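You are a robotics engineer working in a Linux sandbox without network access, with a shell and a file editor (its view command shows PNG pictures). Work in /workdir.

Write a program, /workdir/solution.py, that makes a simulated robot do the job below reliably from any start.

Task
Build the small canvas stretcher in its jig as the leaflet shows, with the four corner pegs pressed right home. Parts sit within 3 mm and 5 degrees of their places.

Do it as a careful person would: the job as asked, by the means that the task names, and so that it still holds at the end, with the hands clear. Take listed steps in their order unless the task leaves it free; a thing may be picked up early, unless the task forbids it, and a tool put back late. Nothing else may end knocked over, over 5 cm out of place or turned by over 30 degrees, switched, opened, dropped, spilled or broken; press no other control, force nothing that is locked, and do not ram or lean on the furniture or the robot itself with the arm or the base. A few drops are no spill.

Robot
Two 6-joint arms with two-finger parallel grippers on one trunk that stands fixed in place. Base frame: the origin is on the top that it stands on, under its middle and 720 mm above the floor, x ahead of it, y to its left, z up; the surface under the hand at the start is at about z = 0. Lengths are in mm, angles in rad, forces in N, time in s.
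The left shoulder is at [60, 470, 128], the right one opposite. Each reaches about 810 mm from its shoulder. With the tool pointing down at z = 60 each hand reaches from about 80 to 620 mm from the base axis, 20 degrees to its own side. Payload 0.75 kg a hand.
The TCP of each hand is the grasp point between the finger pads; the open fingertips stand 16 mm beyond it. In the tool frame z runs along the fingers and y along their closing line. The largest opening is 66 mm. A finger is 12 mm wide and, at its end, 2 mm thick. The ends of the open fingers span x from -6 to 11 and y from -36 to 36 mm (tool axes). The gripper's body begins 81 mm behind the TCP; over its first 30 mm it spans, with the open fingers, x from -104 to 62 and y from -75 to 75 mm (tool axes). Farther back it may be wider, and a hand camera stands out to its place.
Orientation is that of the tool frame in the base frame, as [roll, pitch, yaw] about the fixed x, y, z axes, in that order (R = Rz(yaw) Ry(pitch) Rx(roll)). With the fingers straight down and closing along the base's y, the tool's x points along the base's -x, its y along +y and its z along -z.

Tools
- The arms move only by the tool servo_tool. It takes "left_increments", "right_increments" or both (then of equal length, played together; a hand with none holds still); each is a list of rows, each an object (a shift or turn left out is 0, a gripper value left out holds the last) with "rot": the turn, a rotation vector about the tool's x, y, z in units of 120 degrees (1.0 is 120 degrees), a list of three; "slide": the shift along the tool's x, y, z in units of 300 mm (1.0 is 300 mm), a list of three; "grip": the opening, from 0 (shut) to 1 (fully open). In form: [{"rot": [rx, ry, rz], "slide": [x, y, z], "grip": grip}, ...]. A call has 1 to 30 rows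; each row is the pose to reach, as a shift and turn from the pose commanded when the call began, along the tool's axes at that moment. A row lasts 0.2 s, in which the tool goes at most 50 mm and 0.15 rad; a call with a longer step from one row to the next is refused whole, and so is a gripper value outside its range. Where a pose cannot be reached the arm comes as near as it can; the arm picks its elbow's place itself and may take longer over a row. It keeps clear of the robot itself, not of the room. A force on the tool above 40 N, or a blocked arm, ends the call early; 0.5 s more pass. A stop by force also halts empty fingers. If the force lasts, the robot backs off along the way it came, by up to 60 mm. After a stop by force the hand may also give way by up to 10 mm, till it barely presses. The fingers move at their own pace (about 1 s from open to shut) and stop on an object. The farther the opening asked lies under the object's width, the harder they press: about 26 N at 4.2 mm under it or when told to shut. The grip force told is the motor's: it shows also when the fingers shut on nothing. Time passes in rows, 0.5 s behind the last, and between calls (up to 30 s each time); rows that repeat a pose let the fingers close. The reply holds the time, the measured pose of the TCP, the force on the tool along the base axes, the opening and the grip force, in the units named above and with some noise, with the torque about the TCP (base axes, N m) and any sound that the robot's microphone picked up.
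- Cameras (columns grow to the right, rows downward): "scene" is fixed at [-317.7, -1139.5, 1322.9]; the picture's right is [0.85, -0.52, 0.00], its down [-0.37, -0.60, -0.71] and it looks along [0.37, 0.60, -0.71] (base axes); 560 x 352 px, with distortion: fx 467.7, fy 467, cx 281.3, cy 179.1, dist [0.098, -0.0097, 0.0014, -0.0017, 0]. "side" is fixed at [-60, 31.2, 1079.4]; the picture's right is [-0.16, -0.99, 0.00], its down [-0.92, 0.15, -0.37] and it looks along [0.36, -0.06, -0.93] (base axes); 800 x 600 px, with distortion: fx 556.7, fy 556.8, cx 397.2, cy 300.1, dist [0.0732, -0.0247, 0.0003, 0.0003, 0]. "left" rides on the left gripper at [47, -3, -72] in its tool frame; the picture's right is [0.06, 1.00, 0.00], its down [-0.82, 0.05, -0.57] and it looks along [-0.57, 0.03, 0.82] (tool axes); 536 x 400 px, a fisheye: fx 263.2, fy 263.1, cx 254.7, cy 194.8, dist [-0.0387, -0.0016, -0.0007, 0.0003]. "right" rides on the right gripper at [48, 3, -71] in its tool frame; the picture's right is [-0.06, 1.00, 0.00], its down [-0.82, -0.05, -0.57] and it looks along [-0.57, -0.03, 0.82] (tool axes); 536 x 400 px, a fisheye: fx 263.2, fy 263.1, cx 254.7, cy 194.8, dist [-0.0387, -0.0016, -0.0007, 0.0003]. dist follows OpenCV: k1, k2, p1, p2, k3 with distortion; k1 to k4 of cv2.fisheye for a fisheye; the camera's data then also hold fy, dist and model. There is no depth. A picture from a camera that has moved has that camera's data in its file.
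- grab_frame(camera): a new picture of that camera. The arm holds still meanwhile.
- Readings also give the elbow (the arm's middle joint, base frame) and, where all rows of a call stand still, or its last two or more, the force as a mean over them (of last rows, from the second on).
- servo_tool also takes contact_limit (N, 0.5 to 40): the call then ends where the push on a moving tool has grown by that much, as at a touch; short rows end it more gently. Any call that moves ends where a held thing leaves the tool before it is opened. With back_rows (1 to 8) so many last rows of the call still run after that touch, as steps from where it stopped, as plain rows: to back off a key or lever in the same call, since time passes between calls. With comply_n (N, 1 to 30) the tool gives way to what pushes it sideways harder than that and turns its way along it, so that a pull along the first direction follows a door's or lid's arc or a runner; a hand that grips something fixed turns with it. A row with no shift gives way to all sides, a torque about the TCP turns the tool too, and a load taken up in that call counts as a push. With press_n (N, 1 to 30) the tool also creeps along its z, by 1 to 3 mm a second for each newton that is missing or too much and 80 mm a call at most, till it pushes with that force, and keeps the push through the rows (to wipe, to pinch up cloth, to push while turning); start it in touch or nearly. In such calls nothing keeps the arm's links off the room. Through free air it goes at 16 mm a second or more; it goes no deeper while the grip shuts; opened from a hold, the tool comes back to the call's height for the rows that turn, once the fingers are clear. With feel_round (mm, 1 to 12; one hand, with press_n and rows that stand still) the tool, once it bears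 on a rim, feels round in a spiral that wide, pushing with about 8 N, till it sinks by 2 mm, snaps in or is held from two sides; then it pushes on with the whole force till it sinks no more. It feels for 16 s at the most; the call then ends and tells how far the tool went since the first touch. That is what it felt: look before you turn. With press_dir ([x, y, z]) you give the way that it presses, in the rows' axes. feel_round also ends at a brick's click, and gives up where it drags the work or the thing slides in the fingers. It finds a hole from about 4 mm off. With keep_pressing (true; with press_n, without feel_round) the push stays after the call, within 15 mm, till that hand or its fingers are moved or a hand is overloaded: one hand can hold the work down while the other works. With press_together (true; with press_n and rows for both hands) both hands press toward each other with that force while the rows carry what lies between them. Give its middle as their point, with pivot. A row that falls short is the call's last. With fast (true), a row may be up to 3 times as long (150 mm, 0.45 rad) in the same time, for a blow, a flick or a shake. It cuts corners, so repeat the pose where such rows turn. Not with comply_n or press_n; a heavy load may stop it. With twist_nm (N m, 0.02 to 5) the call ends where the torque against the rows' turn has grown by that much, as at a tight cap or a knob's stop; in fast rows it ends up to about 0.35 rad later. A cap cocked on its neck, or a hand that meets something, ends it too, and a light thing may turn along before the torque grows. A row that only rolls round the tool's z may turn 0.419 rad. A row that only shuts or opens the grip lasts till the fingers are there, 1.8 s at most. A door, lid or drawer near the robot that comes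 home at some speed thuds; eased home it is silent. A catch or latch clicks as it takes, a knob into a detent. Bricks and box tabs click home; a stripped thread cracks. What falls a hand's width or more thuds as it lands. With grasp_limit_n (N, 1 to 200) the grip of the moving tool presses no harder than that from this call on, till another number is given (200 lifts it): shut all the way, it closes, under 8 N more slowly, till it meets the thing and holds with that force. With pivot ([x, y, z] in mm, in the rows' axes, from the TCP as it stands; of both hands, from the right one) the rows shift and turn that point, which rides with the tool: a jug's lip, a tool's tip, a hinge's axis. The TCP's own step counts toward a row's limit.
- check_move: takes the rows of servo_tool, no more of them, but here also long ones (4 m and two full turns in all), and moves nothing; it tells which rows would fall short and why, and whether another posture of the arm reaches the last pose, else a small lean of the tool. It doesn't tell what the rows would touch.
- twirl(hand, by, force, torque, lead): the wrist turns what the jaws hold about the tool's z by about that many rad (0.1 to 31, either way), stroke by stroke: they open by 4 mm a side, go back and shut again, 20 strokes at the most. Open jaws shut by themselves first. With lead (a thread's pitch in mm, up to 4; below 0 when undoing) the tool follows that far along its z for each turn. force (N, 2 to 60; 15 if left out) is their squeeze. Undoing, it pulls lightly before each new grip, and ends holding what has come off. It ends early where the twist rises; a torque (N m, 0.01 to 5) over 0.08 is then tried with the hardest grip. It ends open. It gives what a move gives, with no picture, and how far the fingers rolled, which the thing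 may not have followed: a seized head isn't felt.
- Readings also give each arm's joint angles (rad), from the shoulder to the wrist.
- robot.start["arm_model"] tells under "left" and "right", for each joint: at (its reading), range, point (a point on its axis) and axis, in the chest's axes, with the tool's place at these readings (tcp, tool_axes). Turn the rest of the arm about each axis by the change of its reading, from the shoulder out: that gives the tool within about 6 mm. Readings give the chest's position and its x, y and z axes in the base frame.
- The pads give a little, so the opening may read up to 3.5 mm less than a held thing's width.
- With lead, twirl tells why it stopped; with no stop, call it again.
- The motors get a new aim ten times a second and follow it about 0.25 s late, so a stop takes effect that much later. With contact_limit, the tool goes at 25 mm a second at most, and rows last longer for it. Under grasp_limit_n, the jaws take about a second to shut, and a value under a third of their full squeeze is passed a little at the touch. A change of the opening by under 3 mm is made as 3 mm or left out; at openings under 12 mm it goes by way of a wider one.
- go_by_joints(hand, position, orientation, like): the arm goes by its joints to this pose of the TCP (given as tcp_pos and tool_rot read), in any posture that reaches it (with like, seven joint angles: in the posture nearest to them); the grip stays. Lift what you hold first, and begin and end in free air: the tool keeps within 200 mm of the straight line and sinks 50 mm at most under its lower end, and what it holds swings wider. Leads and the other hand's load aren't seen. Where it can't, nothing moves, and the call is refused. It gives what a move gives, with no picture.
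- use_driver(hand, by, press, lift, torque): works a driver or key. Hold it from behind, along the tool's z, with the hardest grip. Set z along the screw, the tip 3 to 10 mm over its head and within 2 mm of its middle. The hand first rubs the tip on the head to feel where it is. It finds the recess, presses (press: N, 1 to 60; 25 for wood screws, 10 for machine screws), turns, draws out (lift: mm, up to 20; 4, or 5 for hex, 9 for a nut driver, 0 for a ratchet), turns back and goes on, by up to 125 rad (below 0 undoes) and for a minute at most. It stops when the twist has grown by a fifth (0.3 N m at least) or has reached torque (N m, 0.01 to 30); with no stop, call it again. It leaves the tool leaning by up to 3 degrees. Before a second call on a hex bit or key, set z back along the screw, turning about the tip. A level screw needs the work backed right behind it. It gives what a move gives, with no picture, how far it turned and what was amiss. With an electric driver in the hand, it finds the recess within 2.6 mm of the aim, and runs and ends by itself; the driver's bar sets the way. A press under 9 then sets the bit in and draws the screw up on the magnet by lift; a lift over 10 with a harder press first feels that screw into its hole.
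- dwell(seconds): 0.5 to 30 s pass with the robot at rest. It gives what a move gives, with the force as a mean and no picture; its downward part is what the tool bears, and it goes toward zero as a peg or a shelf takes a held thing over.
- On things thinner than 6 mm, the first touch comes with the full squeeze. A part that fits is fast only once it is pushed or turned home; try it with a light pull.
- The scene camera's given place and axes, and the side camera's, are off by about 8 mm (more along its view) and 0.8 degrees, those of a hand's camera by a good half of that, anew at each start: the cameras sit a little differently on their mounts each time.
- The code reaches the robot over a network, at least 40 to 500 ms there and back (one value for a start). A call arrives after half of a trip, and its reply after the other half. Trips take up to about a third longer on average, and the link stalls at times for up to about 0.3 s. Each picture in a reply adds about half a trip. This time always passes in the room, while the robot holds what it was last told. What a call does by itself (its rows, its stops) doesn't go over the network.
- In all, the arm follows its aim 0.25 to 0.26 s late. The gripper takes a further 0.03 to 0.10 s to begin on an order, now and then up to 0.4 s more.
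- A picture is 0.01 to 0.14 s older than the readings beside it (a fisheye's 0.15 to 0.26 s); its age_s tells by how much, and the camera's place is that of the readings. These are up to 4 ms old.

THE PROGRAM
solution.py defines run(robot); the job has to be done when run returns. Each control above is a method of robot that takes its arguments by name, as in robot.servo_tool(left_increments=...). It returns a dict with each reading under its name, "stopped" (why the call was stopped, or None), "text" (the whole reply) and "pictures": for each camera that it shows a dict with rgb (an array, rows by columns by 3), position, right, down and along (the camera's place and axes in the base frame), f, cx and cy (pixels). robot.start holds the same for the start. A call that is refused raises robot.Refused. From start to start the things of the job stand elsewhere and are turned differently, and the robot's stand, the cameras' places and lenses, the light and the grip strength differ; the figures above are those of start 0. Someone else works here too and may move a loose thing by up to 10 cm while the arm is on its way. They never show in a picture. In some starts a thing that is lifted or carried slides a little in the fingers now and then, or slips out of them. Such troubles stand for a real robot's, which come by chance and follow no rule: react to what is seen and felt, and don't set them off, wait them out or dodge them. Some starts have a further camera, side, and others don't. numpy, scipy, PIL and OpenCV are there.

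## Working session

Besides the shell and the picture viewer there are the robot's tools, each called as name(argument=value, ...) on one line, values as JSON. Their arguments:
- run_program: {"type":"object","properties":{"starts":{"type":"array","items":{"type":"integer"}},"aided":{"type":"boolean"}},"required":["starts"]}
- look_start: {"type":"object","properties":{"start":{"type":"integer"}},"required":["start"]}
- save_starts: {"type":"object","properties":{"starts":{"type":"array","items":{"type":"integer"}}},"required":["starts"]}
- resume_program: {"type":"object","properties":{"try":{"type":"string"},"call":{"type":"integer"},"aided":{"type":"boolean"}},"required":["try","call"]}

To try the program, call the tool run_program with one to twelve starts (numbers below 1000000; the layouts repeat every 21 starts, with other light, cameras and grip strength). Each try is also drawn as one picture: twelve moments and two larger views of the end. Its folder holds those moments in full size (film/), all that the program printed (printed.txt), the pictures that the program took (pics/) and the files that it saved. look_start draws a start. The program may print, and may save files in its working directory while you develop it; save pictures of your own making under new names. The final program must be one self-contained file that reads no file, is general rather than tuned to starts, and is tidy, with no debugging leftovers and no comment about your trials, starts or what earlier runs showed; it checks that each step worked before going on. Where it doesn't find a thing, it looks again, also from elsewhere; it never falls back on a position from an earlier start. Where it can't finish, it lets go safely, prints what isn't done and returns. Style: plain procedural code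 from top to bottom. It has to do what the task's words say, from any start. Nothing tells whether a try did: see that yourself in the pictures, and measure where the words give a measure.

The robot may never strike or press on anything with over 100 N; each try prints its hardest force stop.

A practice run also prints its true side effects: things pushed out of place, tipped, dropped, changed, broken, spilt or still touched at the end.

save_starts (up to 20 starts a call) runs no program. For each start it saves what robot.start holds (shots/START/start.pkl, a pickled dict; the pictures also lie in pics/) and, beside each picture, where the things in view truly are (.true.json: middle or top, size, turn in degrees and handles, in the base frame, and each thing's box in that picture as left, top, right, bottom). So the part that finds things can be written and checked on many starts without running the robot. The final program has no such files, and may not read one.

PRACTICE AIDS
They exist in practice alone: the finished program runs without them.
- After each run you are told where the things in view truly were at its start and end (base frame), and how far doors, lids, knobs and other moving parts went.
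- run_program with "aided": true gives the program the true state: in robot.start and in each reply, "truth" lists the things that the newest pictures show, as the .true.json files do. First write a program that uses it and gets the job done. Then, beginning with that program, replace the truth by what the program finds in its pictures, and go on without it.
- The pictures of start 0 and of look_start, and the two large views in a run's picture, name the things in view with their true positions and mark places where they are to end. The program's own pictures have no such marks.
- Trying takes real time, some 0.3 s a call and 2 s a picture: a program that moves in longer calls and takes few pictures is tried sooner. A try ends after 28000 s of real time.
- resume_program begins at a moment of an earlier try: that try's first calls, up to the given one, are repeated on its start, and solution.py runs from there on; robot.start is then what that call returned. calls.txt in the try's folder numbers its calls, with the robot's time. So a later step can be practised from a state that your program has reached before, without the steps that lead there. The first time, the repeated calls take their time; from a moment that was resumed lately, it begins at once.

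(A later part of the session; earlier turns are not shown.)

```bash
cd /workdir; cat src/a_geom.py src/b_shapes.py src/c_edges.py src/d_arm.py
```

```text
import itertools

import cv2
import numpy as np
from scipy.linalg import block_diag
from scipy.optimize import least_squares
from scipy.spatial import cKDTree
from scipy.spatial.transform import Rotation

HANDS = ("left", "right")
UP = np.array([0.0, 0.0, 1.0])
DEG = np.pi / 180


# ---------------------------------------------------------------- poses (4 x 4, mm)

def pose(place=(0, 0, 0), axes=None):
    T = np.eye(4)
    T[:3, 3] = place
    if axes is not None:
        T[:3, :3] = axes
    return T


def turn(vector):
    return cv2.Rodrigues(np.array(vector, float))[0]


def turn_of(axes):
    return Rotation.from_matrix(axes).as_rotvec()


def flat(x, y, z=0.0, yaw=0.0):
    return pose((x, y, z), turn((0, 0, yaw)))


def yaw_of(T):
    return np.arctan2(T[1, 0], T[0, 0])


def wrap(angle, period=2 * np.pi):
    return (angle + period / 2) % period - period / 2


def inverse(T):
    return pose(-T[:3, :3].T @ T[:3, 3], T[:3, :3].T)


def carry(T, points):
    return np.asarray(points, float) @ T[:3, :3].T + T[:3, 3]


def nudge(step):
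    return pose(step[:3], turn(step[3:]))


def step_of(T):
    return np.r_[T[:3, 3], turn_of(T[:3, :3])]


def unit(v):
    return v / np.maximum(np.linalg.norm(v, axis=-1, keepdims=True), 1e-9)


# ---------------------------------------------------------------- shapes of the kit and the fingers

TABLE, PLATE, WOOD, WALNUT, BORE, CHERRY, PEG = range(7)
# Rough shade and hue (log of brightness, log of red over blue) of each paint on an upward and on a sideways face.
TINT = np.array([[(0, 0), (0, 0)], [(0, -0.6), (-1.0, -0.4)], [(1.1, 1.0), (0.2, 1.4)], [(-0.3, 0.9), (-1.3, 1.0)],
                 [(-0.6, 1.1), (-0.6, 1.1)], [(0.6, 1.4), (-0.2, 1.7)], [(-0.1, 0.5), (-0.5, 1.1)]])


def box(x0, x1, y0, y1, z0, z1, paint):
    (x0, x1), (y0, y1) = sorted((x0, x1)), sorted((y0, y1))
    return [(x0, y0), (x1, y0), (x1, y1), (x0, y1)], z0, z1, paint


def make_shape(prisms=(), rods=(), bores=()):
    """Upright prisms, upright rods (x, y, radius, z0, z1, paint) and the mouths of bores (x, y, radius, z)."""
    solids, points, tangents = [], [], []
    ring = np.arange(24) * np.pi / 12
    ring = np.c_[np.cos(ring), np.sin(ring)]
    rounds = [((x, y) + 1.004 * r * ring, z0, z1, paint) for x, y, r, z0, z1, paint in rods]
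    for number, (corners, z0, z1, paint) in enumerate(list(prisms) + rounds):
        corners = np.array(corners, float)
        ahead = np.roll(corners, -1, 0)
        out = unit(ahead - corners) @ [[0, -1], [1, 0]]
        normals = np.r_[np.c_[out, 0 * out[:, 0]], [UP, -UP]]
        offsets = np.r_[(out * corners).sum(1), z1, -z0]
        faces = np.round(normals @ (310, 73, 17) + offsets * 7.3) * 8 + paint
        if number >= len(prisms):
            faces[:-2] = faces[0]
        middle = np.r_[corners.mean(0), (z0 + z1) / 2]
        radius = np.hypot(np.linalg.norm(corners - middle[:2], axis=1).max(), (z1 - z0) / 2)
        solids.append((normals, offsets, faces, paint, middle, radius))
        for a, b in zip(corners, ahead) if number < len(prisms) else ():
            for start, end in (((*a, z0), (*b, z0)), ((*a, z1), (*b, z1)), ((*a, z0), (*a, z1))):
                along = np.subtract(end, start)
                count = max(2, round(np.linalg.norm(along) / 2.5))
                points.append(start + np.outer((np.arange(count) + 0.5) / count, along))
                tangents.append(np.tile(unit(along), (count, 1)))
    for x, y, r, z in [(x, y, r, z) for x, y, r, z0, z1, _ in rods for z in (z0, z1)] + list(bores):
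        points.append(np.c_[(x, y) + r * ring, np.full(len(ring), z)])
        tangents.append(np.c_[-ring[:, 1], ring[:, 0], np.zeros(len(ring))])
    return dict(solids=solids, prisms=list(prisms) + rounds, rods=list(rods), bores=list(bores),
                points=np.concatenate(points), tangents=np.concatenate(tangents))


def make_peg(bevel=1.15):
    """A peg: a rod with both ends bevelled."""
    shape = make_shape([], [(0, 0, 5, bevel - 18, 18 - bevel, PEG)])
    normals, offsets, faces, paint, middle, radius = shape["solids"][0]
    slants = np.concatenate([unit(normals[:-2] + end) for end in (UP, -UP)])
    shape["solids"] = [(np.r_[normals, slants], np.r_[offsets[:-2], 18, 18, np.full(len(slants), (23.02 - bevel) / np.sqrt(2))],
                        np.r_[faces, np.full(len(slants), faces[0])], paint, middle, radius + 1)]
    shape["points"] = np.r_[shape["points"], shape["points"] * (1 - bevel / 5, 1 - bevel / 5, 18 / (18 - bevel))]
    shape["tangents"] = np.tile(shape["tangents"], (2, 1))
    return shape


def make_kit():
    """The jig and the parts, each in its own axes: x along it, z up from its foot (a peg: along z, from its middle)."""
    ends, corners = (-1, 1), [(a, b) for a in (-1, 1) for b in (-1, 1)]
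    jig = [box(-137.5, 137.5, -167.5, 167.5, 0, 12, PLATE)]
    for a, b in corners:
        jig += [box(a * 120.5, a * 133.7, b * 116, b * 163.7, 12, 29.5, WALNUT),
                box(a * 86, a * 120.5, b * 150.5, b * 163.7, 12, 29.5, WALNUT),
                box(a * 77.2, a * 89.4, b * 85, b * 111.7, 12, 22, WALNUT)]
    return dict(
        jig=make_shape(jig),
        long=make_shape([box(-150, 150, -15, 15, 0, 9, WOOD)] + [box(a * 15.4, a * 119.5, -15, 15, 9, 18, WOOD) for a in ends],
                        [(a * 75, 0, 3.9, 18, 34, WOOD) for a in ends], [(a * 135, 0, 5.4, 9) for a in ends]),
        short=make_shape([box(-120, 120, -15, 15, 9, 18, WOOD), box(-89.5, 89.5, -15, 15, 0, 9, WOOD)],
                         [(a * 45, 0, 3.9, 18, 34, WOOD) for a in ends], [(a * 105, 0, 5.4, 18) for a in ends]),
        cross=make_shape([box(-120, 120, -15, 15, 9, 18, CHERRY), box(-89.5, 89.5, -15, 15, 0, 9, CHERRY)]),
        brace=make_shape([([(-75.6, -12), (75.6, -12), (51.6, 12), (-51.6, 12)], 0, 12, WOOD)], [],
                         [(a * 42.43, 0, 4.4, 12) for a in ends]),
        block=make_shape([box(-75, 75, -18, 18, 0, 18, WOOD)], [], [(x, 0, 5.6, 18) for x in (-60, -20, 20, 60)]),
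        peg=make_peg())


KIT = make_kit()


# ---------------------------------------------------------------- pictures

def to_pixels(lens, points):
    fx, fy, cx, cy, k = lens
    r = np.maximum(np.hypot(points[..., 0], points[..., 1]), 1e-9)
    angle = np.arctan2(r, points[..., 2])
    scale = angle * np.polyval([k[3], k[2], k[1], k[0], 1], angle ** 2) / r
    return np.stack([fx * points[..., 0] * scale + cx, fy * points[..., 1] * scale + cy], -1)


def to_rays(lens, pixels):
    fx, fy, cx, cy, k = lens
    x, y = (pixels[..., 0] - cx) / fx, (pixels[..., 1] - cy) / fy
    angle = r = np.maximum(np.hypot(x, y), 1e-9)
    for _ in range(5):
        angle = r / np.polyval([k[3], k[2], k[1], k[0], 1], angle ** 2)
    return np.stack([x / r * np.sin(angle), y / r * np.sin(angle), np.cos(angle)], -1)


def sample(image, pixels):
    """The image at these pixels (rows by columns by 2)."""
    return cv2.remap(image, pixels.astype(np.float32), None, cv2.INTER_LINEAR, borderMode=cv2.BORDER_REPLICATE)


def make_view(picture):
    """A hand camera's picture: shade and hue, and behind them brightness and red less blue in linear light."""
    rgb = np.asarray(picture["rgb"], np.float32)
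    lens = (picture["f"], picture["fy"], picture["cx"], picture["cy"], list(picture["dist"]))
    light = cv2.GaussianBlur((rgb / 255) ** 2.2, (0, 0), 0.7)
    red, bright, blue = light[..., 0], light @ np.float32([0.3, 0.55, 0.15]), light[..., 2]
    shade, hue = np.log(bright + 0.01), np.log((red + 0.01) / (blue + 0.01))
    return dict(rgb=rgb, lens=lens, shade=shade, hue=hue, tint=np.dstack([shade, hue, bright, red - blue]))


def finger_outline(opening, side):
    """A finger's outline as its hand's camera sees it (tool axes): from the knuckle over the tip to the root."""
    return (np.array([(14.55, 17.6, -20), (7.43, 1.9, 16), (7.43, 0, 16), (-2.43, 0, 16), (-11.15, 2.4, -8),
                      (-21.1, 5.15, -35), (-32, 8.2, -65)]) + (0, opening / 2, 0)) * (1, side, 1)


def mark_room(view, mount, opening):
    """For each pixel, how far it is from the gripper and from the rim of the lens."""
    rows, columns = view["rgb"].shape[:2]
    free = np.zeros((rows, columns), np.uint8)
    cv2.circle(free, np.int32(view["lens"][2:4]), int(0.98 * view["lens"][0]), 1, -1)
    free[[0, -1]] = free[:, [0, -1]] = 0
    outlines = [np.array([(-17, -150, -60), (-17, 0, -60), (-17, 150, -60), (-17, 150, -120), (-17, -150, -120)])]
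    for side in (-1, 1):
        line = finger_outline(opening, side)
        outlines.append(np.r_[line[:1] + [(0, 150 * side, 0), (0, 12 * side, 0)], line, line[-1:] + (0, 150 * side, 0)])
    for line in outlines:
        line = np.concatenate([np.linspace(a, b, 8) for a, b in zip(line, line[1:])])
        cv2.fillPoly(free, [np.int32(np.round(to_pixels(view["lens"], carry(inverse(mount), line))))], 0)
    view["room"] = cv2.distanceTransform(free, cv2.DIST_L2, 3)


def cast(rays, bodies):
    """What camera rays meet first among bodies (shape, pose in the camera): depth, body, face, paint, sideways."""
    depth = np.full(len(rays), 1e5)
    body, face = np.full(len(rays), -1), np.zeros(len(rays))
    paint, sideways = np.full(len(rays), TABLE), np.zeros(len(rays), int)
    for number, (shape, T) in enumerate(bodies):
        eye, ways = -T[:3, :3].T @ T[:3, 3], rays @ T[:3, :3]
        for normals, offsets, faces, colour, middle, radius in shape["solids"]:
            gap = np.linalg.norm(middle - eye)
            near = np.flatnonzero(ways @ (middle - eye) > (np.sqrt(gap ** 2 - radius ** 2) if gap > radius else -gap))
            if not len(near):
                continue
            slope = ways[near] @ normals.T + 1e-12
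            reach = (offsets - normals @ eye) / slope
            entries = np.where(slope < 0, reach, -1e9)
            side, entry = entries.argmax(1), entries.max(1)
            met = (entry > 0) & (entry < np.where(slope > 0, reach, 1e9).min(1)) & (entry < depth[near] - 1e-6)
            near, side = near[met], side[met]
            depth[near], body[near], face[near], paint[near] = entry[met], number, faces[side], colour
            sideways[near] = np.abs(normals[side, 2]) < 0.8
        mine = np.flatnonzero(body == number)
        spots = eye + ways[mine] * depth[mine, None]
        for x, y, r, z in shape["bores"]:
            inside = mine[(np.hypot(spots[:, 0] - x, spots[:, 1] - y) < r) & (np.abs(spots[:, 2] - z) < 0.01)]
            face[inside], paint[inside] = 0.5, BORE
    return depth, body, face, paint, sideways


def edge_points(shape, T):
    """The shape's edges, with the flanks of its rods as the camera sees them."""
    points, tangents = [shape["points"]], [shape["tangents"]]
    eye = inverse(T)[:3, 3]
    for x, y, r, z0, z1, _ in shape["rods"]:
        gap = np.hypot(eye[0] - x, eye[1] - y)
        heights = np.arange(z0 + 0.75, z1, 1.5)
        for sign in (-1, 1) if gap > 1.5 * r else ():
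            angle = np.arctan2(eye[1] - y, eye[0] - x) + sign * np.arccos(r / gap)
            points.append(np.outer(heights, UP) + (x + r * np.cos(angle), y + r * np.sin(angle), 0))
            tangents.append(np.tile(UP, (len(heights), 1)))
    return np.concatenate(points), np.concatenate(tangents)


def clear_edges(view, bodies, wanted, clear=3.0):
    """Points on the wanted bodies' edges that lie in plain sight, with the step in tint to expect across each."""
    lens, found = view["lens"], []
    for number in wanted:
        shape, T = bodies[number]
        points, tangents = edge_points(shape, T)
        seen = carry(T, points)
        pixels = to_pixels(lens, seen)
        along = to_pixels(lens, seen + tangents @ T[:3, :3].T) - pixels
        keep = (sample(view["room"], pixels[None])[0] > 4.5) & (seen[:, 2] > 5) & (np.linalg.norm(along, axis=1) > 0.15)
        found.append(np.c_[np.full(len(points), number), points, pixels, unit(along) @ [[0, 1], [-1, 0]],
                           np.linalg.norm(seen, axis=1), np.abs(tangents[:, np.ptp(points, axis=0).argmax()])][keep])
    found = np.concatenate(found)
    pixels, across = found[:, 4:6], found[:, 6:8]
    probes = pixels + across * np.array([-clear, -0.4, 0.4, clear])[:, None, None]
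    depth, body, face, paint, sideways = (a.reshape(4, -1) for a in cast(to_rays(lens, probes).reshape(-1, 3), bodies))
    same = (body[1:] == body[:-1]) & (face[1:] == face[:-1])
    own = (body[1:3] == found[:, 0]) & (np.abs(depth[1:3] - found[:, 8]) < 3 + 0.015 * found[:, 8])
    contrast = TINT[paint[2], sideways[2]] - TINT[paint[1], sideways[1]]
    dark = np.isin(paint, (PEG, BORE))
    plain = same | (dark[1:] & dark[:-1])
    keep = np.flatnonzero(plain[0] & ~same[1] & plain[2] & own.any(0) & (np.abs(contrast).max(1) > 0.3))
    cells = np.c_[found[keep, 0], np.floor(pixels[keep] / 2.5)]
    keep = keep[np.unique(cells, axis=0, return_index=True)[1]]
    return dict(body=found[keep, 0].astype(int), point=found[keep, 1:4], pixel=pixels[keep], across=across[keep],
                contrast=contrast[keep], crease=(paint[1] == paint[2])[keep], crosswise=found[keep, 9] < 0.8)


def edge_peaks(view, pixels, across, contrast, reach):
    """The three best steps across each edge point: how far off (pixels), and how strong in the way expected."""
    offsets = np.arange(-2 * np.ceil(reach) - 4, 2 * np.ceil(reach) + 5) / 2
    line = pixels[:, None] + across[:, None] * offsets[:, None]
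    aside = (across @ [[0, -1], [1, 0]])[:, None]
    profile = sum(sample(view["tint"], line + k * aside) for k in (-1, 0, 1)) / 3
    steep = np.linalg.norm(profile[:, 3:-1, 2:] - profile[:, 1:-3, 2:], axis=2)
    before, peak, after = steep[:, :-2], steep[:, 1:-1], steep[:, 2:]
    where = offsets[3:-3] + 0.25 * (before - after) / np.minimum(before - 2 * peak + after, -1e-6)
    rise = ((profile[:, 6:, :2] - profile[:, :-6, :2]) * (1, 1.5) * unit(contrast)[:, None]).sum(2)
    strength = np.where((peak > before) & (peak >= after) & (np.abs(where) <= reach), np.maximum(rise, 0), 0)
    best = np.argsort(-strength, axis=1)[:, :3]
    return np.take_along_axis(where, best, 1), np.take_along_axis(strength, best, 1)


def edge_slopes(lens, T, points, across):
    """Pixels of a body's points, and how they move across their edges with a small step of that body."""
    seen = carry(T, points)
    pixels = to_pixels(lens, seen)
    push = np.stack([((to_pixels(lens, seen + 0.01 * axis) - pixels) * across).sum(1) / 0.01
                     for axis in T[:3, :3].T], 1)
    return pixels, np.c_[push, np.cross(points, push)]


# ---------------------------------------------------------------- arms

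SHOULDER = {"left": np.array([60.0, 470, 128]), "right": np.array([60.0, -470, 128])}
UPPER_ARM, FOREARM, HAND = np.array([59.55, 0, 300]), 300.0, 199.8
JOINT_RANGE = np.array([(-2.2, -1.6, 0.45, -2.6, 0.2, -2.9), (2.2, 1.13, 2.95, 2.6, 2.05, 2.9)])
# How far a joint's aim must lead before it moves and while it moves, and how far its load pulls it off its aim.
DEAD_BAND = np.array([6.5, 16, 12, 4, 5, 8]) / 1000
DRAG = 0.72 * DEAD_BAND
SAG = np.array([0, 22, 9, 0, 0, 0]) / 1000
STIFFNESS = 2e5  # of a joint, N mm a radian
DITHER = [(1.3 - 0.08 * k) * (-1) ** (k // 2) for k in range(10)] + [0, 0]
FULL_OPENING = 66.0
# Standard deviations of a joint reading's steady error, and of its play from picture to picture.
JOINT_ERROR = np.array([2, 2, 2, 4, 2.5, 2.5]) * DEG
JOINT_PLAY = np.array([3, 3, 3, 5, 4, 10]) / 1000


class Setback(Exception):
    """A step did not work out; the job takes stock and tries again."""


def about_y(angle):
    c, s = np.cos(angle), np.sin(angle)
    return np.array([[c, 0, s], [0, 1, 0], [-s, 0, c]])


def about_z(angle):
    c, s = np.cos(angle), np.sin(angle)
    return np.array([[c, -s, 0], [s, c, 0], [0, 0, 1]])


def downward(heading, lean=0.0):
    """Tool axes with the camera facing along heading and the fingers leaning that way."""
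    return about_z(heading) @ about_y(np.pi - lean)


def tool_pose(hand, q):
    upper = about_z(q[0]) @ about_y(q[1])
    fore = upper @ about_y(q[2])
    axes = fore @ about_z(q[3]) @ about_y(q[4]) @ about_z(q[5])
    return pose(SHOULDER[hand] + upper @ UPPER_ARM + fore[:, 2] * FOREARM + axes[:, 2] * HAND, axes)


def joints_for(hand, T):
    """The joints for a tool pose (or many), elbow up; a straight elbow where it is out of reach."""
    x, y, z = np.moveaxis(T[..., :3, 3] - T[..., :3, 2] * HAND - SHOULDER[hand], -1, 0)
    upper, crank = np.linalg.norm(UPPER_ARM), np.arctan2(UPPER_ARM[0], UPPER_ARM[2])
    bend = np.arccos(np.clip((x * x + y * y + z * z - upper ** 2 - FOREARM ** 2) / (2 * upper * FOREARM), -1, 1))
    swing = np.arctan2(y, x)
    lean = np.arctan2(np.hypot(x, y), z) - crank - np.arctan2(FOREARM * np.sin(bend), upper + FOREARM * np.cos(bend))
    cs, ss, cp, sp = np.cos(swing), np.sin(swing), np.cos(lean + bend + crank), np.sin(lean + bend + crank)
    rest = np.stack([cs * cp, ss * cp, -sp, -ss, cs, 0 * cs, cs * sp, ss * sp, cp], -1).reshape(*cs.shape, 3, 3) @ T[..., :3, :3]
    return np.stack([swing, lean, bend + crank, np.arctan2(rest[..., 1, 2], rest[..., 0, 2]),
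                     np.arccos(np.clip(rest[..., 2, 2], -1, 1)), np.arctan2(rest[..., 2, 1], -rest[..., 2, 0])], -1)


def joint_slopes(hand, q, rider):
    """The step of something that rides on the tool, in its own axes, for each radian of each joint."""
    back = inverse(tool_pose(hand, q) @ rider)
    return np.array([step_of(back @ tool_pose(hand, q + 1e-5 * axis) @ rider) for axis in np.eye(6)]).T / 1e-5


def make_arm(robot, hand):
    arm = dict(hand=hand, offset=np.zeros(6), local=np.zeros(6), sag=SAG.copy(), sights=[],
               doubt=np.diag(JOINT_ERROR ** 2), parked=False, load=None, failed=[])
    take_readings(arm, robot.start)
    picture = robot.grab_frame(camera=hand)["pictures"][hand]
    camera = pose(picture["position"], np.array([picture["right"], picture["down"], picture["along"]]).T)
    arm["mount"] = arm["drawn_mount"] = nudge(step_of(inverse(tool_pose(hand, arm["read"])) @ camera))
    arm["aim"] = arm["read"] - arm["sag"]
    return arm


def take_readings(arm, reply):
    hand = arm["hand"]
    axes = Rotation.from_euler("xyz", reply[hand + "_tool_rot"]).as_matrix()
    arm.update(read=joints_for(hand, pose(reply[hand + "_tcp_pos"], axes)), opening=reply[hand + "_opening"],
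               force=np.array(reply[hand + "_ft_force"]), stopped=reply.get("stopped"))


def joints_now(arm):
    """The true joints: the readings with what the pictures have shown of their errors."""
    return arm["read"] + arm["offset"] + arm["local"]


def tool_now(arm):
    return tool_pose(arm["hand"], joints_now(arm))


def aim_for(arm, q):
    return q - arm["offset"] - arm["local"] - arm["sag"]


def rows_for(arm, aims):
    back = inverse(tool_pose(arm["hand"], arm["aim"]))
    steps = [step_of(back @ tool_pose(arm["hand"], aim)) for aim in aims]
    for before, step in zip(steps, steps[1:]):
        step[3:] = min(step[3:], step[3:] - 2 * np.pi * unit(step[3:]), key=lambda spin: np.linalg.norm(spin - before[3:]))
    return [{"slide": (step[:3] / 300).tolist(), "rot": (step[3:] / (120 * DEG)).tolist()} for step in steps]


def stride(hand, a, b):
    """The step between two sets of joints, as a share of what one row may do."""
    step = step_of(inverse(tool_pose(hand, a)) @ tool_pose(hand, b))
    return max(np.linalg.norm(step[:3]) / 48, np.linalg.norm(step[3:]) / 0.143)


def play(robot, arm, aims, opening=None, **options):
    """Give the joints these aims, one a row. False if the robot stopped on the way."""
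    aims = np.concatenate([np.linspace(a, b, int(stride(arm["hand"], a, b)) + 2)[1:]
                           for a, b in zip([arm["aim"], *aims], aims)])
    for first in range(0, len(aims), 30):
        rows = rows_for(arm, aims[first:first + 30])
        if opening is not None:
            rows[0]["grip"] = min(1.0, float(opening) / FULL_OPENING)
        take_readings(arm, robot.servo_tool(**{arm["hand"] + "_increments": rows}, **options))
        arm["aim"] = aims[first:first + 30][-1]
        if arm["stopped"]:
            arm["aim"] = arm["read"] - arm["sag"]
            return False
    return True


def renew_aim(robot, arm):
    """Tell the arm, in free air, to be where it is, so that its aim is known again."""
    arm["aim"] = arm["read"] - arm["sag"]
    T = tool_pose(arm["hand"], arm["aim"])
    angles = Rotation.from_matrix(T[:3, :3]).as_euler("xyz")
    take_readings(arm, robot.go_by_joints(hand=arm["hand"], position=T[:3, 3].tolist(), orientation=angles.tolist()))


def follow(robot, arm, path, pace=0.85, opening=None, **options):
    """Go along a path of true joints, easing in and out, with each aim leading by its dead band."""
    path = np.array([joints_now(arm), *path])
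    length = np.cumsum([0] + [stride(arm["hand"], a, b) + 1e-6 for a, b in zip(path, path[1:])])
    count = int(length[-1] / pace) + 3
    speed = np.minimum(np.minimum(np.arange(count) + 1, count - np.arange(count)), 3)
    marks = np.r_[0, np.cumsum(speed)] / speed.sum() * length[-1]
    way = np.array([np.interp(marks, length, joint) for joint in path.T]).T
    lead = np.clip(np.diff(way, axis=0) * count / 0.004, -1, 1) * DRAG
    aims = aim_for(arm, way[1:]) + lead
    first, last = aim_for(arm, way[0]) + 0.8 * lead[0], aim_for(arm, way[-1])
    return play(robot, arm, [first, *aims, aims[-1], last], opening, **options)


def straight(arm, start, end):
    """True joints along a straight line of the tool."""
    shift, spin = end[:3, 3] - start[:3, 3], turn_of(end[:3, :3] @ start[:3, :3].T)
    shares = np.linspace(0, 1, int(np.linalg.norm(shift) / 15 + np.linalg.norm(spin) / 0.1) + 2)[1:]
    return [joints_for(arm["hand"], pose(start[:3, 3] + s * shift, turn(s * spin) @ start[:3, :3])) for s in shares]


def shake(robot, arm, aim, band):
    """Swing the aim to and fro, less and less, so that friction leaves the joints in the middle of their dead bands."""
    if not play(robot, arm, [aim + share * band for share in DITHER]):
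        raise Setback(f"the {arm['hand']} arm met something")


def settle(robot, arm, T, within=np.inf):
    """Bring the tool, in free air, to rest at this pose, and learn how far the joints sag there."""
    q = joints_for(arm["hand"], T)
    for _ in range(2):
        shake(robot, arm, aim_for(arm, q), DEAD_BAND)
        miss = np.linalg.norm(tool_now(arm)[:3, 3] - T[:3, 3])
        LOG("SAG", arm["hand"], q, (arm["read"] - arm["aim"]) * 1000, miss)
        if miss > 18:
            raise Setback(f"the {arm['hand']} arm is held up")
        arm["sag"] += 0.8 * (joints_now(arm) - q)
        if miss < within:
            break


def lead_for(arm, q, force):
    """How far each joint's aim must lead, at these joints, for the fingertips to push straight down with this force."""
    levers = (tool_pose(arm["hand"], q)[:3, :3] @ joint_slopes(arm["hand"], q, pose((2.5, 0, 16)))[:3])[2]
    return -levers * force / STIFFNESS


def set_fingers(robot, arm, opening, **options):
    return play(robot, arm, [arm["aim"]] * 2, opening, **options)
```

```bash
cd /workdir; cat src/e_fit.py src/f_find.py
```

```text
# ---------------------------------------------------------------- fitting shapes to a picture

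# Standard deviations of what the joints leave unexplained in a camera's pose.
CAMERA_PLAY = np.array([0.4, 0.4, 0.4, 0.002, 0.002, 0.002])


def finger_edges(lens, mount, opening):
    """Points on both fingers' outlines, their pixels, and the way out of the fingers there."""
    points, tangents = [], []
    for side in (-1, 1):
        line = finger_outline(opening, side)
        for first, count in ((0, 14), (2, 6), (3, 10), (4, 10)):
            along = line[first + 1] - line[first]
            points.append(line[first] + np.outer(np.linspace(0.15, 0.85, count), along))
            tangents.append(np.tile(unit(along) * side, (count, 1)))
    points, tangents = np.concatenate(points), np.concatenate(tangents)
    pixels = to_pixels(lens, carry(inverse(mount), points))
    return points, pixels, unit(to_pixels(lens, carry(inverse(mount), points + tangents)) - pixels) @ [[0, 1], [-1, 0]]


def fit_mount(mount, views):
    """Where the camera sits on its hand, from the outline of the fingers in these views."""
    shifts = np.stack(np.meshgrid(np.arange(-15, 16), np.arange(-12, 13), np.arange(-24, 25, 2)), -1).reshape(-1, 3)
    score = 0
    for view in views:
        points, _, across = finger_edges(view["lens"], mount, view["opening"])
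        pixels = to_pixels(view["lens"], carry(inverse(mount), points[::3] - shifts[:, None]))
        rise = sample(view["shade"], pixels + 2.5 * across[::3]) - sample(view["shade"], pixels - 2.5 * across[::3])
        score = score + np.clip(rise, -0.3, 0.8).mean(1)

    def moved(step):
        return pose(step[:3]) @ mount @ pose(axes=turn(step[3:]))

    def misses(step):
        gaps = [((to_pixels(lens, carry(inverse(moved(step)), points)) - pixels) * across).sum(1) / 0.3
                for lens, points, pixels, across in marks]
        return np.concatenate(gaps + [step / (5, 5, 8, 0.006, 0.006, 0.006)])

    step = np.r_[shifts[score.argmax()], 0.0, 0, 0]
    for reach in (4.0, 2.0):
        marks = []
        for view in views:
            points, pixels, across = finger_edges(view["lens"], moved(step), view["opening"])
            where, strength = edge_peaks(view, pixels, across, np.tile((1.0, 0), (len(points), 1)), reach)
            good = strength[:, 0] > 0.25
            marks.append((view["lens"], points[good], (pixels + across * where[:, :1])[good], across[good]))
        step = least_squares(misses, step, loss="soft_l1", x_scale="jac").x
    return moved(step)


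def camera_spread(arm, read, doubt):
    """The covariance of the camera's pose, in its own axes, for joints with this doubt."""
    slopes = joint_slopes(arm["hand"], read + arm["offset"], arm["mount"])
    return slopes @ (doubt + np.diag(JOINT_PLAY ** 2)) @ slopes.T + np.diag(CAMERA_PLAY ** 2)


def fit_view(view, camera, spread, things, spreads, reaches, held=None):
    """Bring the camera and some of the things onto the picture's edges.

    spreads maps a thing's number to the covariance of its pose, or to None for a landmark; other things only hide
    what is behind them. Thing number held rides with the camera. Gives the camera, the things' poses, for each thing
    its count of edge points, the share of them that fit and that share among its crosswise edges, and last the
    weight of the landmarks on the camera's pose.
    """
    free = [number for number, own in spreads.items() if own is not None]
    priors = [camera] + [inverse(camera) @ things[n]["pose"] if n == held else things[n]["pose"] for n in free]
    stiffness = block_diag(*[np.linalg.inv(own) for own in [spread] + [spreads[n] for n in free]])
    state = list(priors)

    def in_camera(number):
        T = state[1 + free.index(number)] if number in free else things[number]["pose"]
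        return T if number == held else inverse(state[0]) @ T

    for reach in reaches:
        edges = clear_edges(view, [(KIT[thing["kind"]], in_camera(n)) for n, thing in enumerate(things)], spreads)
        edges = {key: values[~edges["crease"] | (reach <= 4)] for key, values in edges.items()}
        body, across = edges["body"], edges["across"]
        if not len(body):
            return camera, [thing["pose"] for thing in things], {n: (0, 0.0, 0.0) for n in spreads}, np.zeros((6, 6))
        where, strength = edge_peaks(view, edges["pixel"], across, edges["contrast"], reach)
        sure = (strength > 0.13) * (np.minimum(strength, 0.6) / (np.minimum(strength[:, :1], 0.6) + 1e-6)) ** 1.5
        for sweep in range(5):
            slopes, shift, depth = np.zeros((len(body), len(stiffness))), np.zeros(len(body)), np.ones(len(body))
            for number in set(body):
                own, T = body == number, in_camera(number)
                seen = carry(T, edges["point"][own])
                pixels, push = edge_slopes(view["lens"], np.eye(4), seen, across[own])
                shift[own], depth[own] = ((pixels - edges["pixel"][own]) * across[own]).sum(1), np.linalg.norm(seen, axis=1)
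                if number != held:
                    slopes[own, :6] = -push
                if number in free:
                    first, push = 6 + 6 * free.index(number), push[:, :3] @ T[:3, :3]
                    slopes[own, first:first + 6] = np.c_[push, np.cross(edges["point"][own], push)]
            noise = np.hypot(0.35, 50 / depth)
            gaps = where - shift[:, None]
            trust = sure / (1 + (gaps / np.maximum(noise, reach / 2 / (1 + sweep))[:, None]) ** 2)
            best = trust.argmax(1)[:, None]
            gap = np.take_along_axis(gaps, best, 1)[:, 0]
            weight = np.take_along_axis(trust, best, 1)[:, 0] / noise ** 2 / 6
            drift = np.concatenate([step_of(inverse(prior) @ T) for prior, T in zip(priors, state)])
            steps = np.linalg.solve(slopes.T @ (slopes * weight[:, None]) + stiffness,
                                    slopes.T @ (weight * gap) - stiffness @ drift)
            state = [T @ nudge(step) for T, step in zip(state, steps.reshape(-1, 6))]
    fitting = ((np.abs(gaps) < 2.2 * noise[:, None]) & (sure > 0.3)).any(1)
    marks = ~np.isin(body, free)
    view["fit"] = dict(edges, fitting=fitting, pixel=edges["pixel"] + across * shift[:, None])
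    shares = {n: ((body == n).sum(), fitting[body == n].sum() / max(1, (body == n).sum()),
                  np.r_[fitting[(body == n) & edges["crosswise"]], 1, 1].mean()) for n in spreads}
    return (state[0], [state[0] @ in_camera(n) for n in range(len(things))], shares,
            slopes[marks, :6].T @ (slopes[marks, :6] * weight[marks, None]))


def note_sight(arm, view, camera, jig, weight):
    """Keep what a picture of the jig says about the arm's joints."""
    spread = np.linalg.inv(weight + np.diag([1e-3] * 3 + [10] * 3)) + camera_spread(arm, view["read"], np.zeros((6, 6)))
    arm["sights"].append((view["read"], inverse(jig) @ camera, np.linalg.cholesky(np.linalg.inv(spread)).T))


def calibrate(arms, jig):
    """The joints' errors and the jig's pose that best explain all sights of it."""
    def misses(x):
        found = [x[3:] / np.tile(JOINT_ERROR, len(arms))]
        for arm, offset in zip(arms, x[3:].reshape(-1, 6)):
            found += [scale @ step_of(inverse(flat(x[0], x[1], 0, x[2]) @ camera)
                                      @ tool_pose(arm["hand"], read + offset) @ arm["mount"])
                      for read, camera, scale in arm["sights"]]
        return np.concatenate(found)

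    start = np.concatenate([[jig[0, 3], jig[1, 3], yaw_of(jig)]] + [arm["offset"] for arm in arms])
    fit = least_squares(misses, start, loss="soft_l1", f_scale=2, x_scale=np.r_[1, 1, np.full(len(start) - 2, 0.003)], ftol=1e-4)
    slopes = fit.jac[:, 3:]
    doubt = np.linalg.inv(slopes.T @ slopes)
    for number, arm in enumerate(arms):
        own = slice(6 * number, 6 * number + 6)
        arm.update(offset=fit.x[3:][own], doubt=doubt[own, own], local=np.zeros(6))
    return flat(fit.x[0], fit.x[1], 0, fit.x[2])


def seen_from_above(view, camera, channel, grid):
    """A channel of the picture at a grid of places, and where these are in plain sight."""
    pixels = to_pixels(view["lens"], carry(inverse(camera), grid))
    return sample(view[channel], pixels), sample(view["room"], pixels) > 2


def place_grid(middle, half, cell, z):
    steps = np.arange(-half, half + cell / 2, cell)
    x, y = np.meshgrid(middle[0] + steps, middle[1] + steps, indexing="ij")
    return np.stack([x, y, np.full(x.shape, float(z))], -1)


def search_jig(view, camera):
    """The jig's pose and the camera's, from the cold plate and its warm blocks; the camera may be off by degrees."""
    spots, patterns = place_grid((0, 0), 216, 4, 0), []
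    for yaw in np.arange(-15, 16, 3) * DEG:
        x, y = np.abs(spots @ about_z(yaw))[..., :2].transpose(2, 0, 1)
        blocks = ((x > 86) & (y > 116) & ((x > 120) | (y > 150))) | ((x > 77) & (x < 90) & (y > 85) & (y < 112))
        plate, near = (x < 137.5) & (y < 167.5), (x < 160) & (y < 190)
        pattern = np.where(plate, np.where(blocks & (x < 134) & (y < 164), 3, -0.3 - 0.7 * ((x > 115) | (y > 145))), near)
        patterns.append((yaw, np.float32(pattern - pattern[near].mean() * near)))
    grid, guesses = place_grid((320, 0), 420, 4, 14), []
    for tilt in [(a * DEG, b * DEG, 0) for a in range(-9, 10, 3) for b in range(-9, 10, 3) if a * a + b * b < 100]:
        tilted = pose(camera[:3, 3], turn(tilt) @ camera[:3, :3])
        hue, clear = seen_from_above(view, tilted, "hue", grid)
        hue = np.float32(np.clip(hue - np.percentile(hue[clear], 8) - 0.3, -0.2, 0.2) * clear)
        for yaw, pattern in patterns:
            score = cv2.matchTemplate(hue, pattern, cv2.TM_CCORR)
            i, j = np.unravel_index(score.argmax(), score.shape)
            guesses.append((score[i, j], flat(*grid[i + 54, j + 54, :2], 0, yaw), tilted))
    spread = np.diag([15, 15, 15, 0.05, 0.05, 0.05]) ** 2
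    for _, jig, tilted in sorted(guesses, key=lambda guess: -guess[0])[:6]:
        fitted, _, shares, weight = fit_view(view, tilted, spread, [dict(kind="jig", pose=jig)], {0: None}, (12, 12, 8, 5, 3, 2))
        if shares[0][0] > 150 and shares[0][1] > 0.72:
            return jig, fitted, weight
    return None


# ---------------------------------------------------------------- finding the parts

COUNT = dict(long=2, short=2, cross=1, brace=4, block=1, peg=4)
HALF = dict(jig=(137.5, 167.5), long=(150, 15), short=(120, 15), cross=(120, 15), brace=(75.6, 12), block=(75, 18))
MAP_CORNER, MAP_SIZE, MAP_CELL = np.array([-100.0, -720.0]), (420, 680), 2.0


def is_lying(thing):
    return thing["kind"] == "peg" and abs(thing["pose"][2, 2]) < 0.7


def lying_peg(x, y, heading, floor=0.0):
    return pose((x, y, floor + 5), about_z(heading) @ about_y(np.pi / 2))


def resting_spread(thing, shift, spin):
    """The covariance of a resting thing's pose: it may be shifted and turned on what it rests on."""
    axes = block_diag(thing["pose"][:3, :3], thing["pose"][:3, :3])
    return axes.T @ np.diag([shift, shift, 0.2, 0.002, 0.002, spin]) ** 2 @ axes


def on_table(jig, points):
    """Whether places lie on the open table: short of its edges, the wall and the leaflet."""
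    x, y = points[..., 0] - jig[0, 3], points[..., 1] - jig[1, 3]
    return (x > -400) & (x < 350) & (y > -535) & (y < 560) & ((x < 195) | (np.abs(y) > 180))


def height_map(things):
    """The height of these things' tops over the map, their outlines a little enlarged."""
    heights = np.full(MAP_SIZE, -1, np.float32)
    tops = [carry(thing["pose"], np.c_[corners, np.full(len(corners), z1)]) for thing in things if not is_lying(thing)
            for corners, _, z1, paint in KIT[thing["kind"]]["prisms"] if paint != PLATE]
    for top in sorted(tops, key=lambda top: top[0, 2]):
        cv2.fillPoly(heights, [np.int32(np.round((top[:, :2] - MAP_CORNER) / MAP_CELL)[:, ::-1])], top[0, 2] + 1)
    return cv2.dilate(heights, np.ones((3, 3)))


def table_map(views, jig, z, known):
    """Shade and hue from above at height z, over those of the bare table; not a number where unseen or hidden."""
    grid = np.stack(np.meshgrid(*[np.arange(n) * MAP_CELL for n in MAP_SIZE], [z], indexing="ij"), -1)[:, :, 0]
    grid[..., :2] += MAP_CORNER
    table = on_table(jig, grid)
    bare = table & (np.abs(carry(inverse(jig), grid)[..., :2]) > HALF["jig"]).any(2)
    total, weights, heights = np.zeros((*MAP_SIZE, 2)), np.zeros(MAP_SIZE), height_map(known)
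    for view in views:
        tint, clear = seen_from_above(view, view["camera"], "tint", grid)
        away = grid - view["camera"][:3, 3]
        steep = -away[..., 2] / np.linalg.norm(away, axis=2)
        clear &= table & (steep > 0.45)
        for level in range(0, 48, 6):
            passing = grid[..., :2] + away[..., :2] * ((level - z) / away[..., 2:])
            clear &= sample(heights, (passing - MAP_CORNER)[..., ::-1] / MAP_CELL) < level - 0.5
        if (clear & bare).sum() < 500:
            continue
        tint, plain = tint[..., :2], np.float32(clear & bare)
        level = np.percentile(tint[plain > 0], 35, axis=0)
        for allowed in ((1.5, 0.2), (0.45, 0.2)):
            chosen = np.float32(plain * (np.abs(tint - level) < allowed).all(2))
            sums = np.dstack([tint * chosen[..., None], chosen])
            sums = cv2.resize(cv2.GaussianBlur(cv2.resize(sums, None, fx=0.25, fy=0.25, interpolation=cv2.INTER_AREA), (0, 0), 5), MAP_SIZE[::-1])
            level = (sums[..., :2] + 1e-3 * level) / (sums[..., 2:] + 1e-3)
        headroom = np.clip(-level[..., :1], 0.2, 1)
        weight = clear * steep ** 8 * (300 / np.linalg.norm(away, axis=2) * headroom[..., 0]) ** 2
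        total, weights = total + (tint - level) / headroom * weight[..., None], weights + weight
    return total / np.where(weights > 0, weights, np.nan)[..., None]


def pattern_for(kind):
    """Groups of places on a part that must look like it, and groups round it and in its holes that must not."""
    def line(a, b, count):
        return np.linspace(a, b, count)

    if kind == "peg":
        return ([line((a * 2, 0), (a * 13, 0), 3) for a in (-1, 1)],
                [line((-12, b * 10), (12, b * 10), 4) for b in (-1, 1)] + [line((a * 24, -2), (a * 24, 2), 2) for a in (-1, 1)])
    (length, width), mitre = HALF[kind], kind == "brace"
    inside = [line((a * 8, b * (width - 5)), (a * (length - 5 - mitre * (15 + 7 * b)), b * (width - 5)), 6)
              for a in (-1, 1) for b in (-1, 1)]
    outside = [line((-0.6 * length, b * (width + 5)), (0.6 * length, b * (width + 5)), 8) for b in (-1, 1)]
    outside += [line((a * (length + 7 - 3 * mitre), -7), (a * (length + 7 - 17 * mitre), 7), 3) for a in (-1, 1)]
    if kind == "cross":
        return inside + [np.array([(-105.0, 0), (105, 0)])], outside
    return inside, outside + [np.array([bore[:2] for bore in KIT[kind]["bores"]], float)]


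def match_pattern(looks, kind, count):
    """The best places (score, x, y, yaw) for a kind of part in a map of how much each cell looks like it."""
    inside, outside = pattern_for(kind)
    padded = np.nan_to_num(np.pad(looks.astype(np.float32), 90, constant_values=np.nan), nan=0.25 if kind == "peg" else 0.45)
    cells = np.argwhere(padded > 0.55)
    index, values = cells @ (padded.shape[1], 1), padded.ravel()
    best, angles = np.full(len(cells), -1.0), np.zeros(len(cells))
    for yaw in np.arange(0, 360 if kind == "brace" else 180, 10 if kind == "peg" else 3) * DEG:
        alive, levels = np.arange(len(cells)), []
        for number, group in enumerate(inside + outside):
            steps = np.round(group @ about_z(yaw)[:2, :2].T / MAP_CELL).astype(int) @ (padded.shape[1], 1)
            level = values[index[alive, None] + steps].mean(1)
            keep = level > 0.4 if number < len(inside) else np.ones(len(alive), bool)
            alive, levels = alive[keep], [earlier[keep] for earlier in levels] + [level[keep]]
        high, low = np.array(levels[:len(inside)]), np.array(levels[len(inside):])
        score = (high.min(0) + high.mean(0) - low.max(0) - low.mean(0)) / 2
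        better = score > best[alive]
        best[alive[better]], angles[alive[better]] = score[better], yaw
    places, found = (cells - 90) * MAP_CELL + MAP_CORNER, []
    while len(found) < count and len(best) and best.max() > 0.25:
        k = best.argmax()
        found.append((best[k], *places[k], angles[k]))
        best[(np.abs((places - places[k]) @ about_z(angles[k])[:2, :2]) < HALF.get(kind, (22, 10))).all(1)] = -1
    return found


def hull_points(thing):
    """Points all over a thing, no more than some millimetres apart."""
    return carry(thing["pose"], KIT[thing["kind"]]["points"][::3])


def distance_to(thing, points):
    """How far points are outside a thing (a little less than that near its corners); below 0 inside it."""
    points = carry(inverse(thing["pose"]), points)
    return np.min([(points @ normals.T - offsets).max(-1) for normals, offsets, *_ in KIT[thing["kind"]]["solids"]], 0)


def best_views(thing, views):
    """The views that show enough of a thing, the best first."""
    points, ranking = hull_points(thing), []
    for number, view in enumerate(views):
        seen = carry(inverse(view["camera"]), points)
        clear = (sample(view["room"], to_pixels(view["lens"], seen)[None]) > 5).mean()
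        if clear > 0.35:
            ranking.append((-clear ** 2 / np.linalg.norm(seen, axis=1).mean() ** 2, number))
    return [views[number] for _, number in sorted(ranking)]


def judge(thing, others, views):
    """Fit a supposed thing in the views that show it best; gives the share of its edges that are really there."""
    near = [other for other in others if np.linalg.norm(other["pose"][:3, 3] - thing["pose"][:3, 3]) < 330]
    results = [(0, thing["pose"])]
    for view in best_views(thing, views)[:2]:
        _, poses, shares, _ = fit_view(view, view["camera"], view["spread"], [thing] + near,
                                       {0: resting_spread(thing, 3, 0.08)}, (4, 3, 2))
        results.append((shares[0][1] * (shares[0][0] >= 12), poses[0]))
        if results[-1][0] > 0.8:
            break
    share, thing["pose"] = max(results, key=lambda result: result[0])
    return share


def pegs_in_block(block, views):
    """The pegs that stand in the block: each hides some of the bright wood behind its hole."""
    holes = [bore[0] for bore in KIT["block"]["bores"]]
    shafts = np.array([[(x, 0, z) for z in np.arange(23, 42, 1.5)] for x in holes])
    wood = np.array([[(x, y, 18) for x in np.arange(-70, 71, 5) for y in (-12, 12)]])
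    dark, weights = np.zeros(4), np.full(4, 1e-9)
    for view in best_views(block, views)[:3]:
        camera, poses, shares, _ = fit_view(view, view["camera"], view["spread"], [block], {0: resting_spread(block, 3, 0.03)}, (5, 3, 2))
        camera = inverse(poses[0]) @ camera
        eye = camera[:3, 3]
        behind = eye + (shafts - eye) * (eye[2] - 18) / (eye[2] - shafts[..., 2:])
        telling = ((np.abs(behind[..., :2]) < (73, 16)).all(2)
                   & (np.hypot(behind[..., :1] - holes, behind[..., 1:2]).min(2) > 8))
        shade, clear = seen_from_above(view, camera, "shade", shafts)
        bright, bright_clear = seen_from_above(view, camera, "shade", wood)
        if shares[0][1] > 0.6 and bright_clear.any():
            weight = telling * clear / (eye @ eye) ** 2
            dark += (np.clip(np.median(bright[bright_clear]) - shade, 0, 1.2) * weight).sum(1) * 1e10
            weights += weight.sum(1) * 1e10
    LOG("standing", dark / weights, weights)
    return [dict(kind="peg", pose=block["pose"] @ pose((x, 0, 24))) for x, share in zip(holes, dark / weights) if share > 0.55]


def accept(guesses, views, known):
    """Of guesses (score, thing), the best ones whose edges are there, that overlap nothing, and that the kit has."""
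    found = []
    for score, thing in sorted(guesses, key=lambda guess: -guess[0]):
        kind = thing["kind"]
        middle = hull_points(thing) * 0.7 + 0.3 * hull_points(thing).mean(0)
        if (sum(other["kind"] == kind for other in known + found) < COUNT[kind]
                and all(distance_to(other, middle).min() > -1 for other in known + found)):
            share = judge(thing, known + found, views)
            LOG(kind, round(score, 2), thing["pose"][:2, 3].round(), round(share, 2))
            if (share + score > 1.35 and share > 0.3) if kind == "peg" else share > 0.62:
                found.append(thing)
    return found


def find_parts(views, known, lost):
    """The parts that these views show besides the known ones; pegs last where one has been looked for in vain."""
    jig = known[0]["pose"]
    shade, hue = table_map(views, jig, 14, known).transpose(2, 0, 1)
    wood = np.clip(shade + 0.5 * hue, -0.1, 1)
    found = accept([(score, dict(kind=kind, pose=flat(x, y, 0, yaw))) for kind in HALF if kind != "jig"
                    for score, x, y, yaw in match_pattern(wood, kind, COUNT[kind] + 3)], views, known)
    found += [peg for block in found if block["kind"] == "block" for peg in pegs_in_block(block, views)]
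    shade, hue = table_map(views, jig, 6, known + found).transpose(2, 0, 1)
    walnut = np.clip(np.minimum(hue / 0.32, (0.75 - shade) / 0.5), 0, 1)
    doubts = np.array([thing["pose"][:2, 3] for thing in lost if thing["kind"] == "peg"]).reshape(-1, 2)
    return found + accept([(score - 0.1 * (np.hypot(*(doubts - (x, y)).T) < 8).sum(), dict(kind="peg", pose=lying_peg(x, y, yaw)))
                           for score, x, y, yaw in match_pattern(walnut, "peg", 10)], views, known + found)


def find_leaflet(views, jig):
    """How far to the left of the jig the leaflet leans on the wall: where the bright strip of its foot is."""
    shade = table_map(views, jig, 14, [])[..., 0]
    row, column = np.int32((jig[:2, 3] + (180, -290) - MAP_CORNER) / MAP_CELL)
    paper = np.nan_to_num(np.clip(shade[row:row + 6, max(column, 0):column + 350] * 3 - 1, -1, 1)).mean(0)
    return (max(column, 0) + np.convolve(paper, np.ones(211), "valid").argmax() + 105) * MAP_CELL + MAP_CORNER[1] - jig[1, 3]
```

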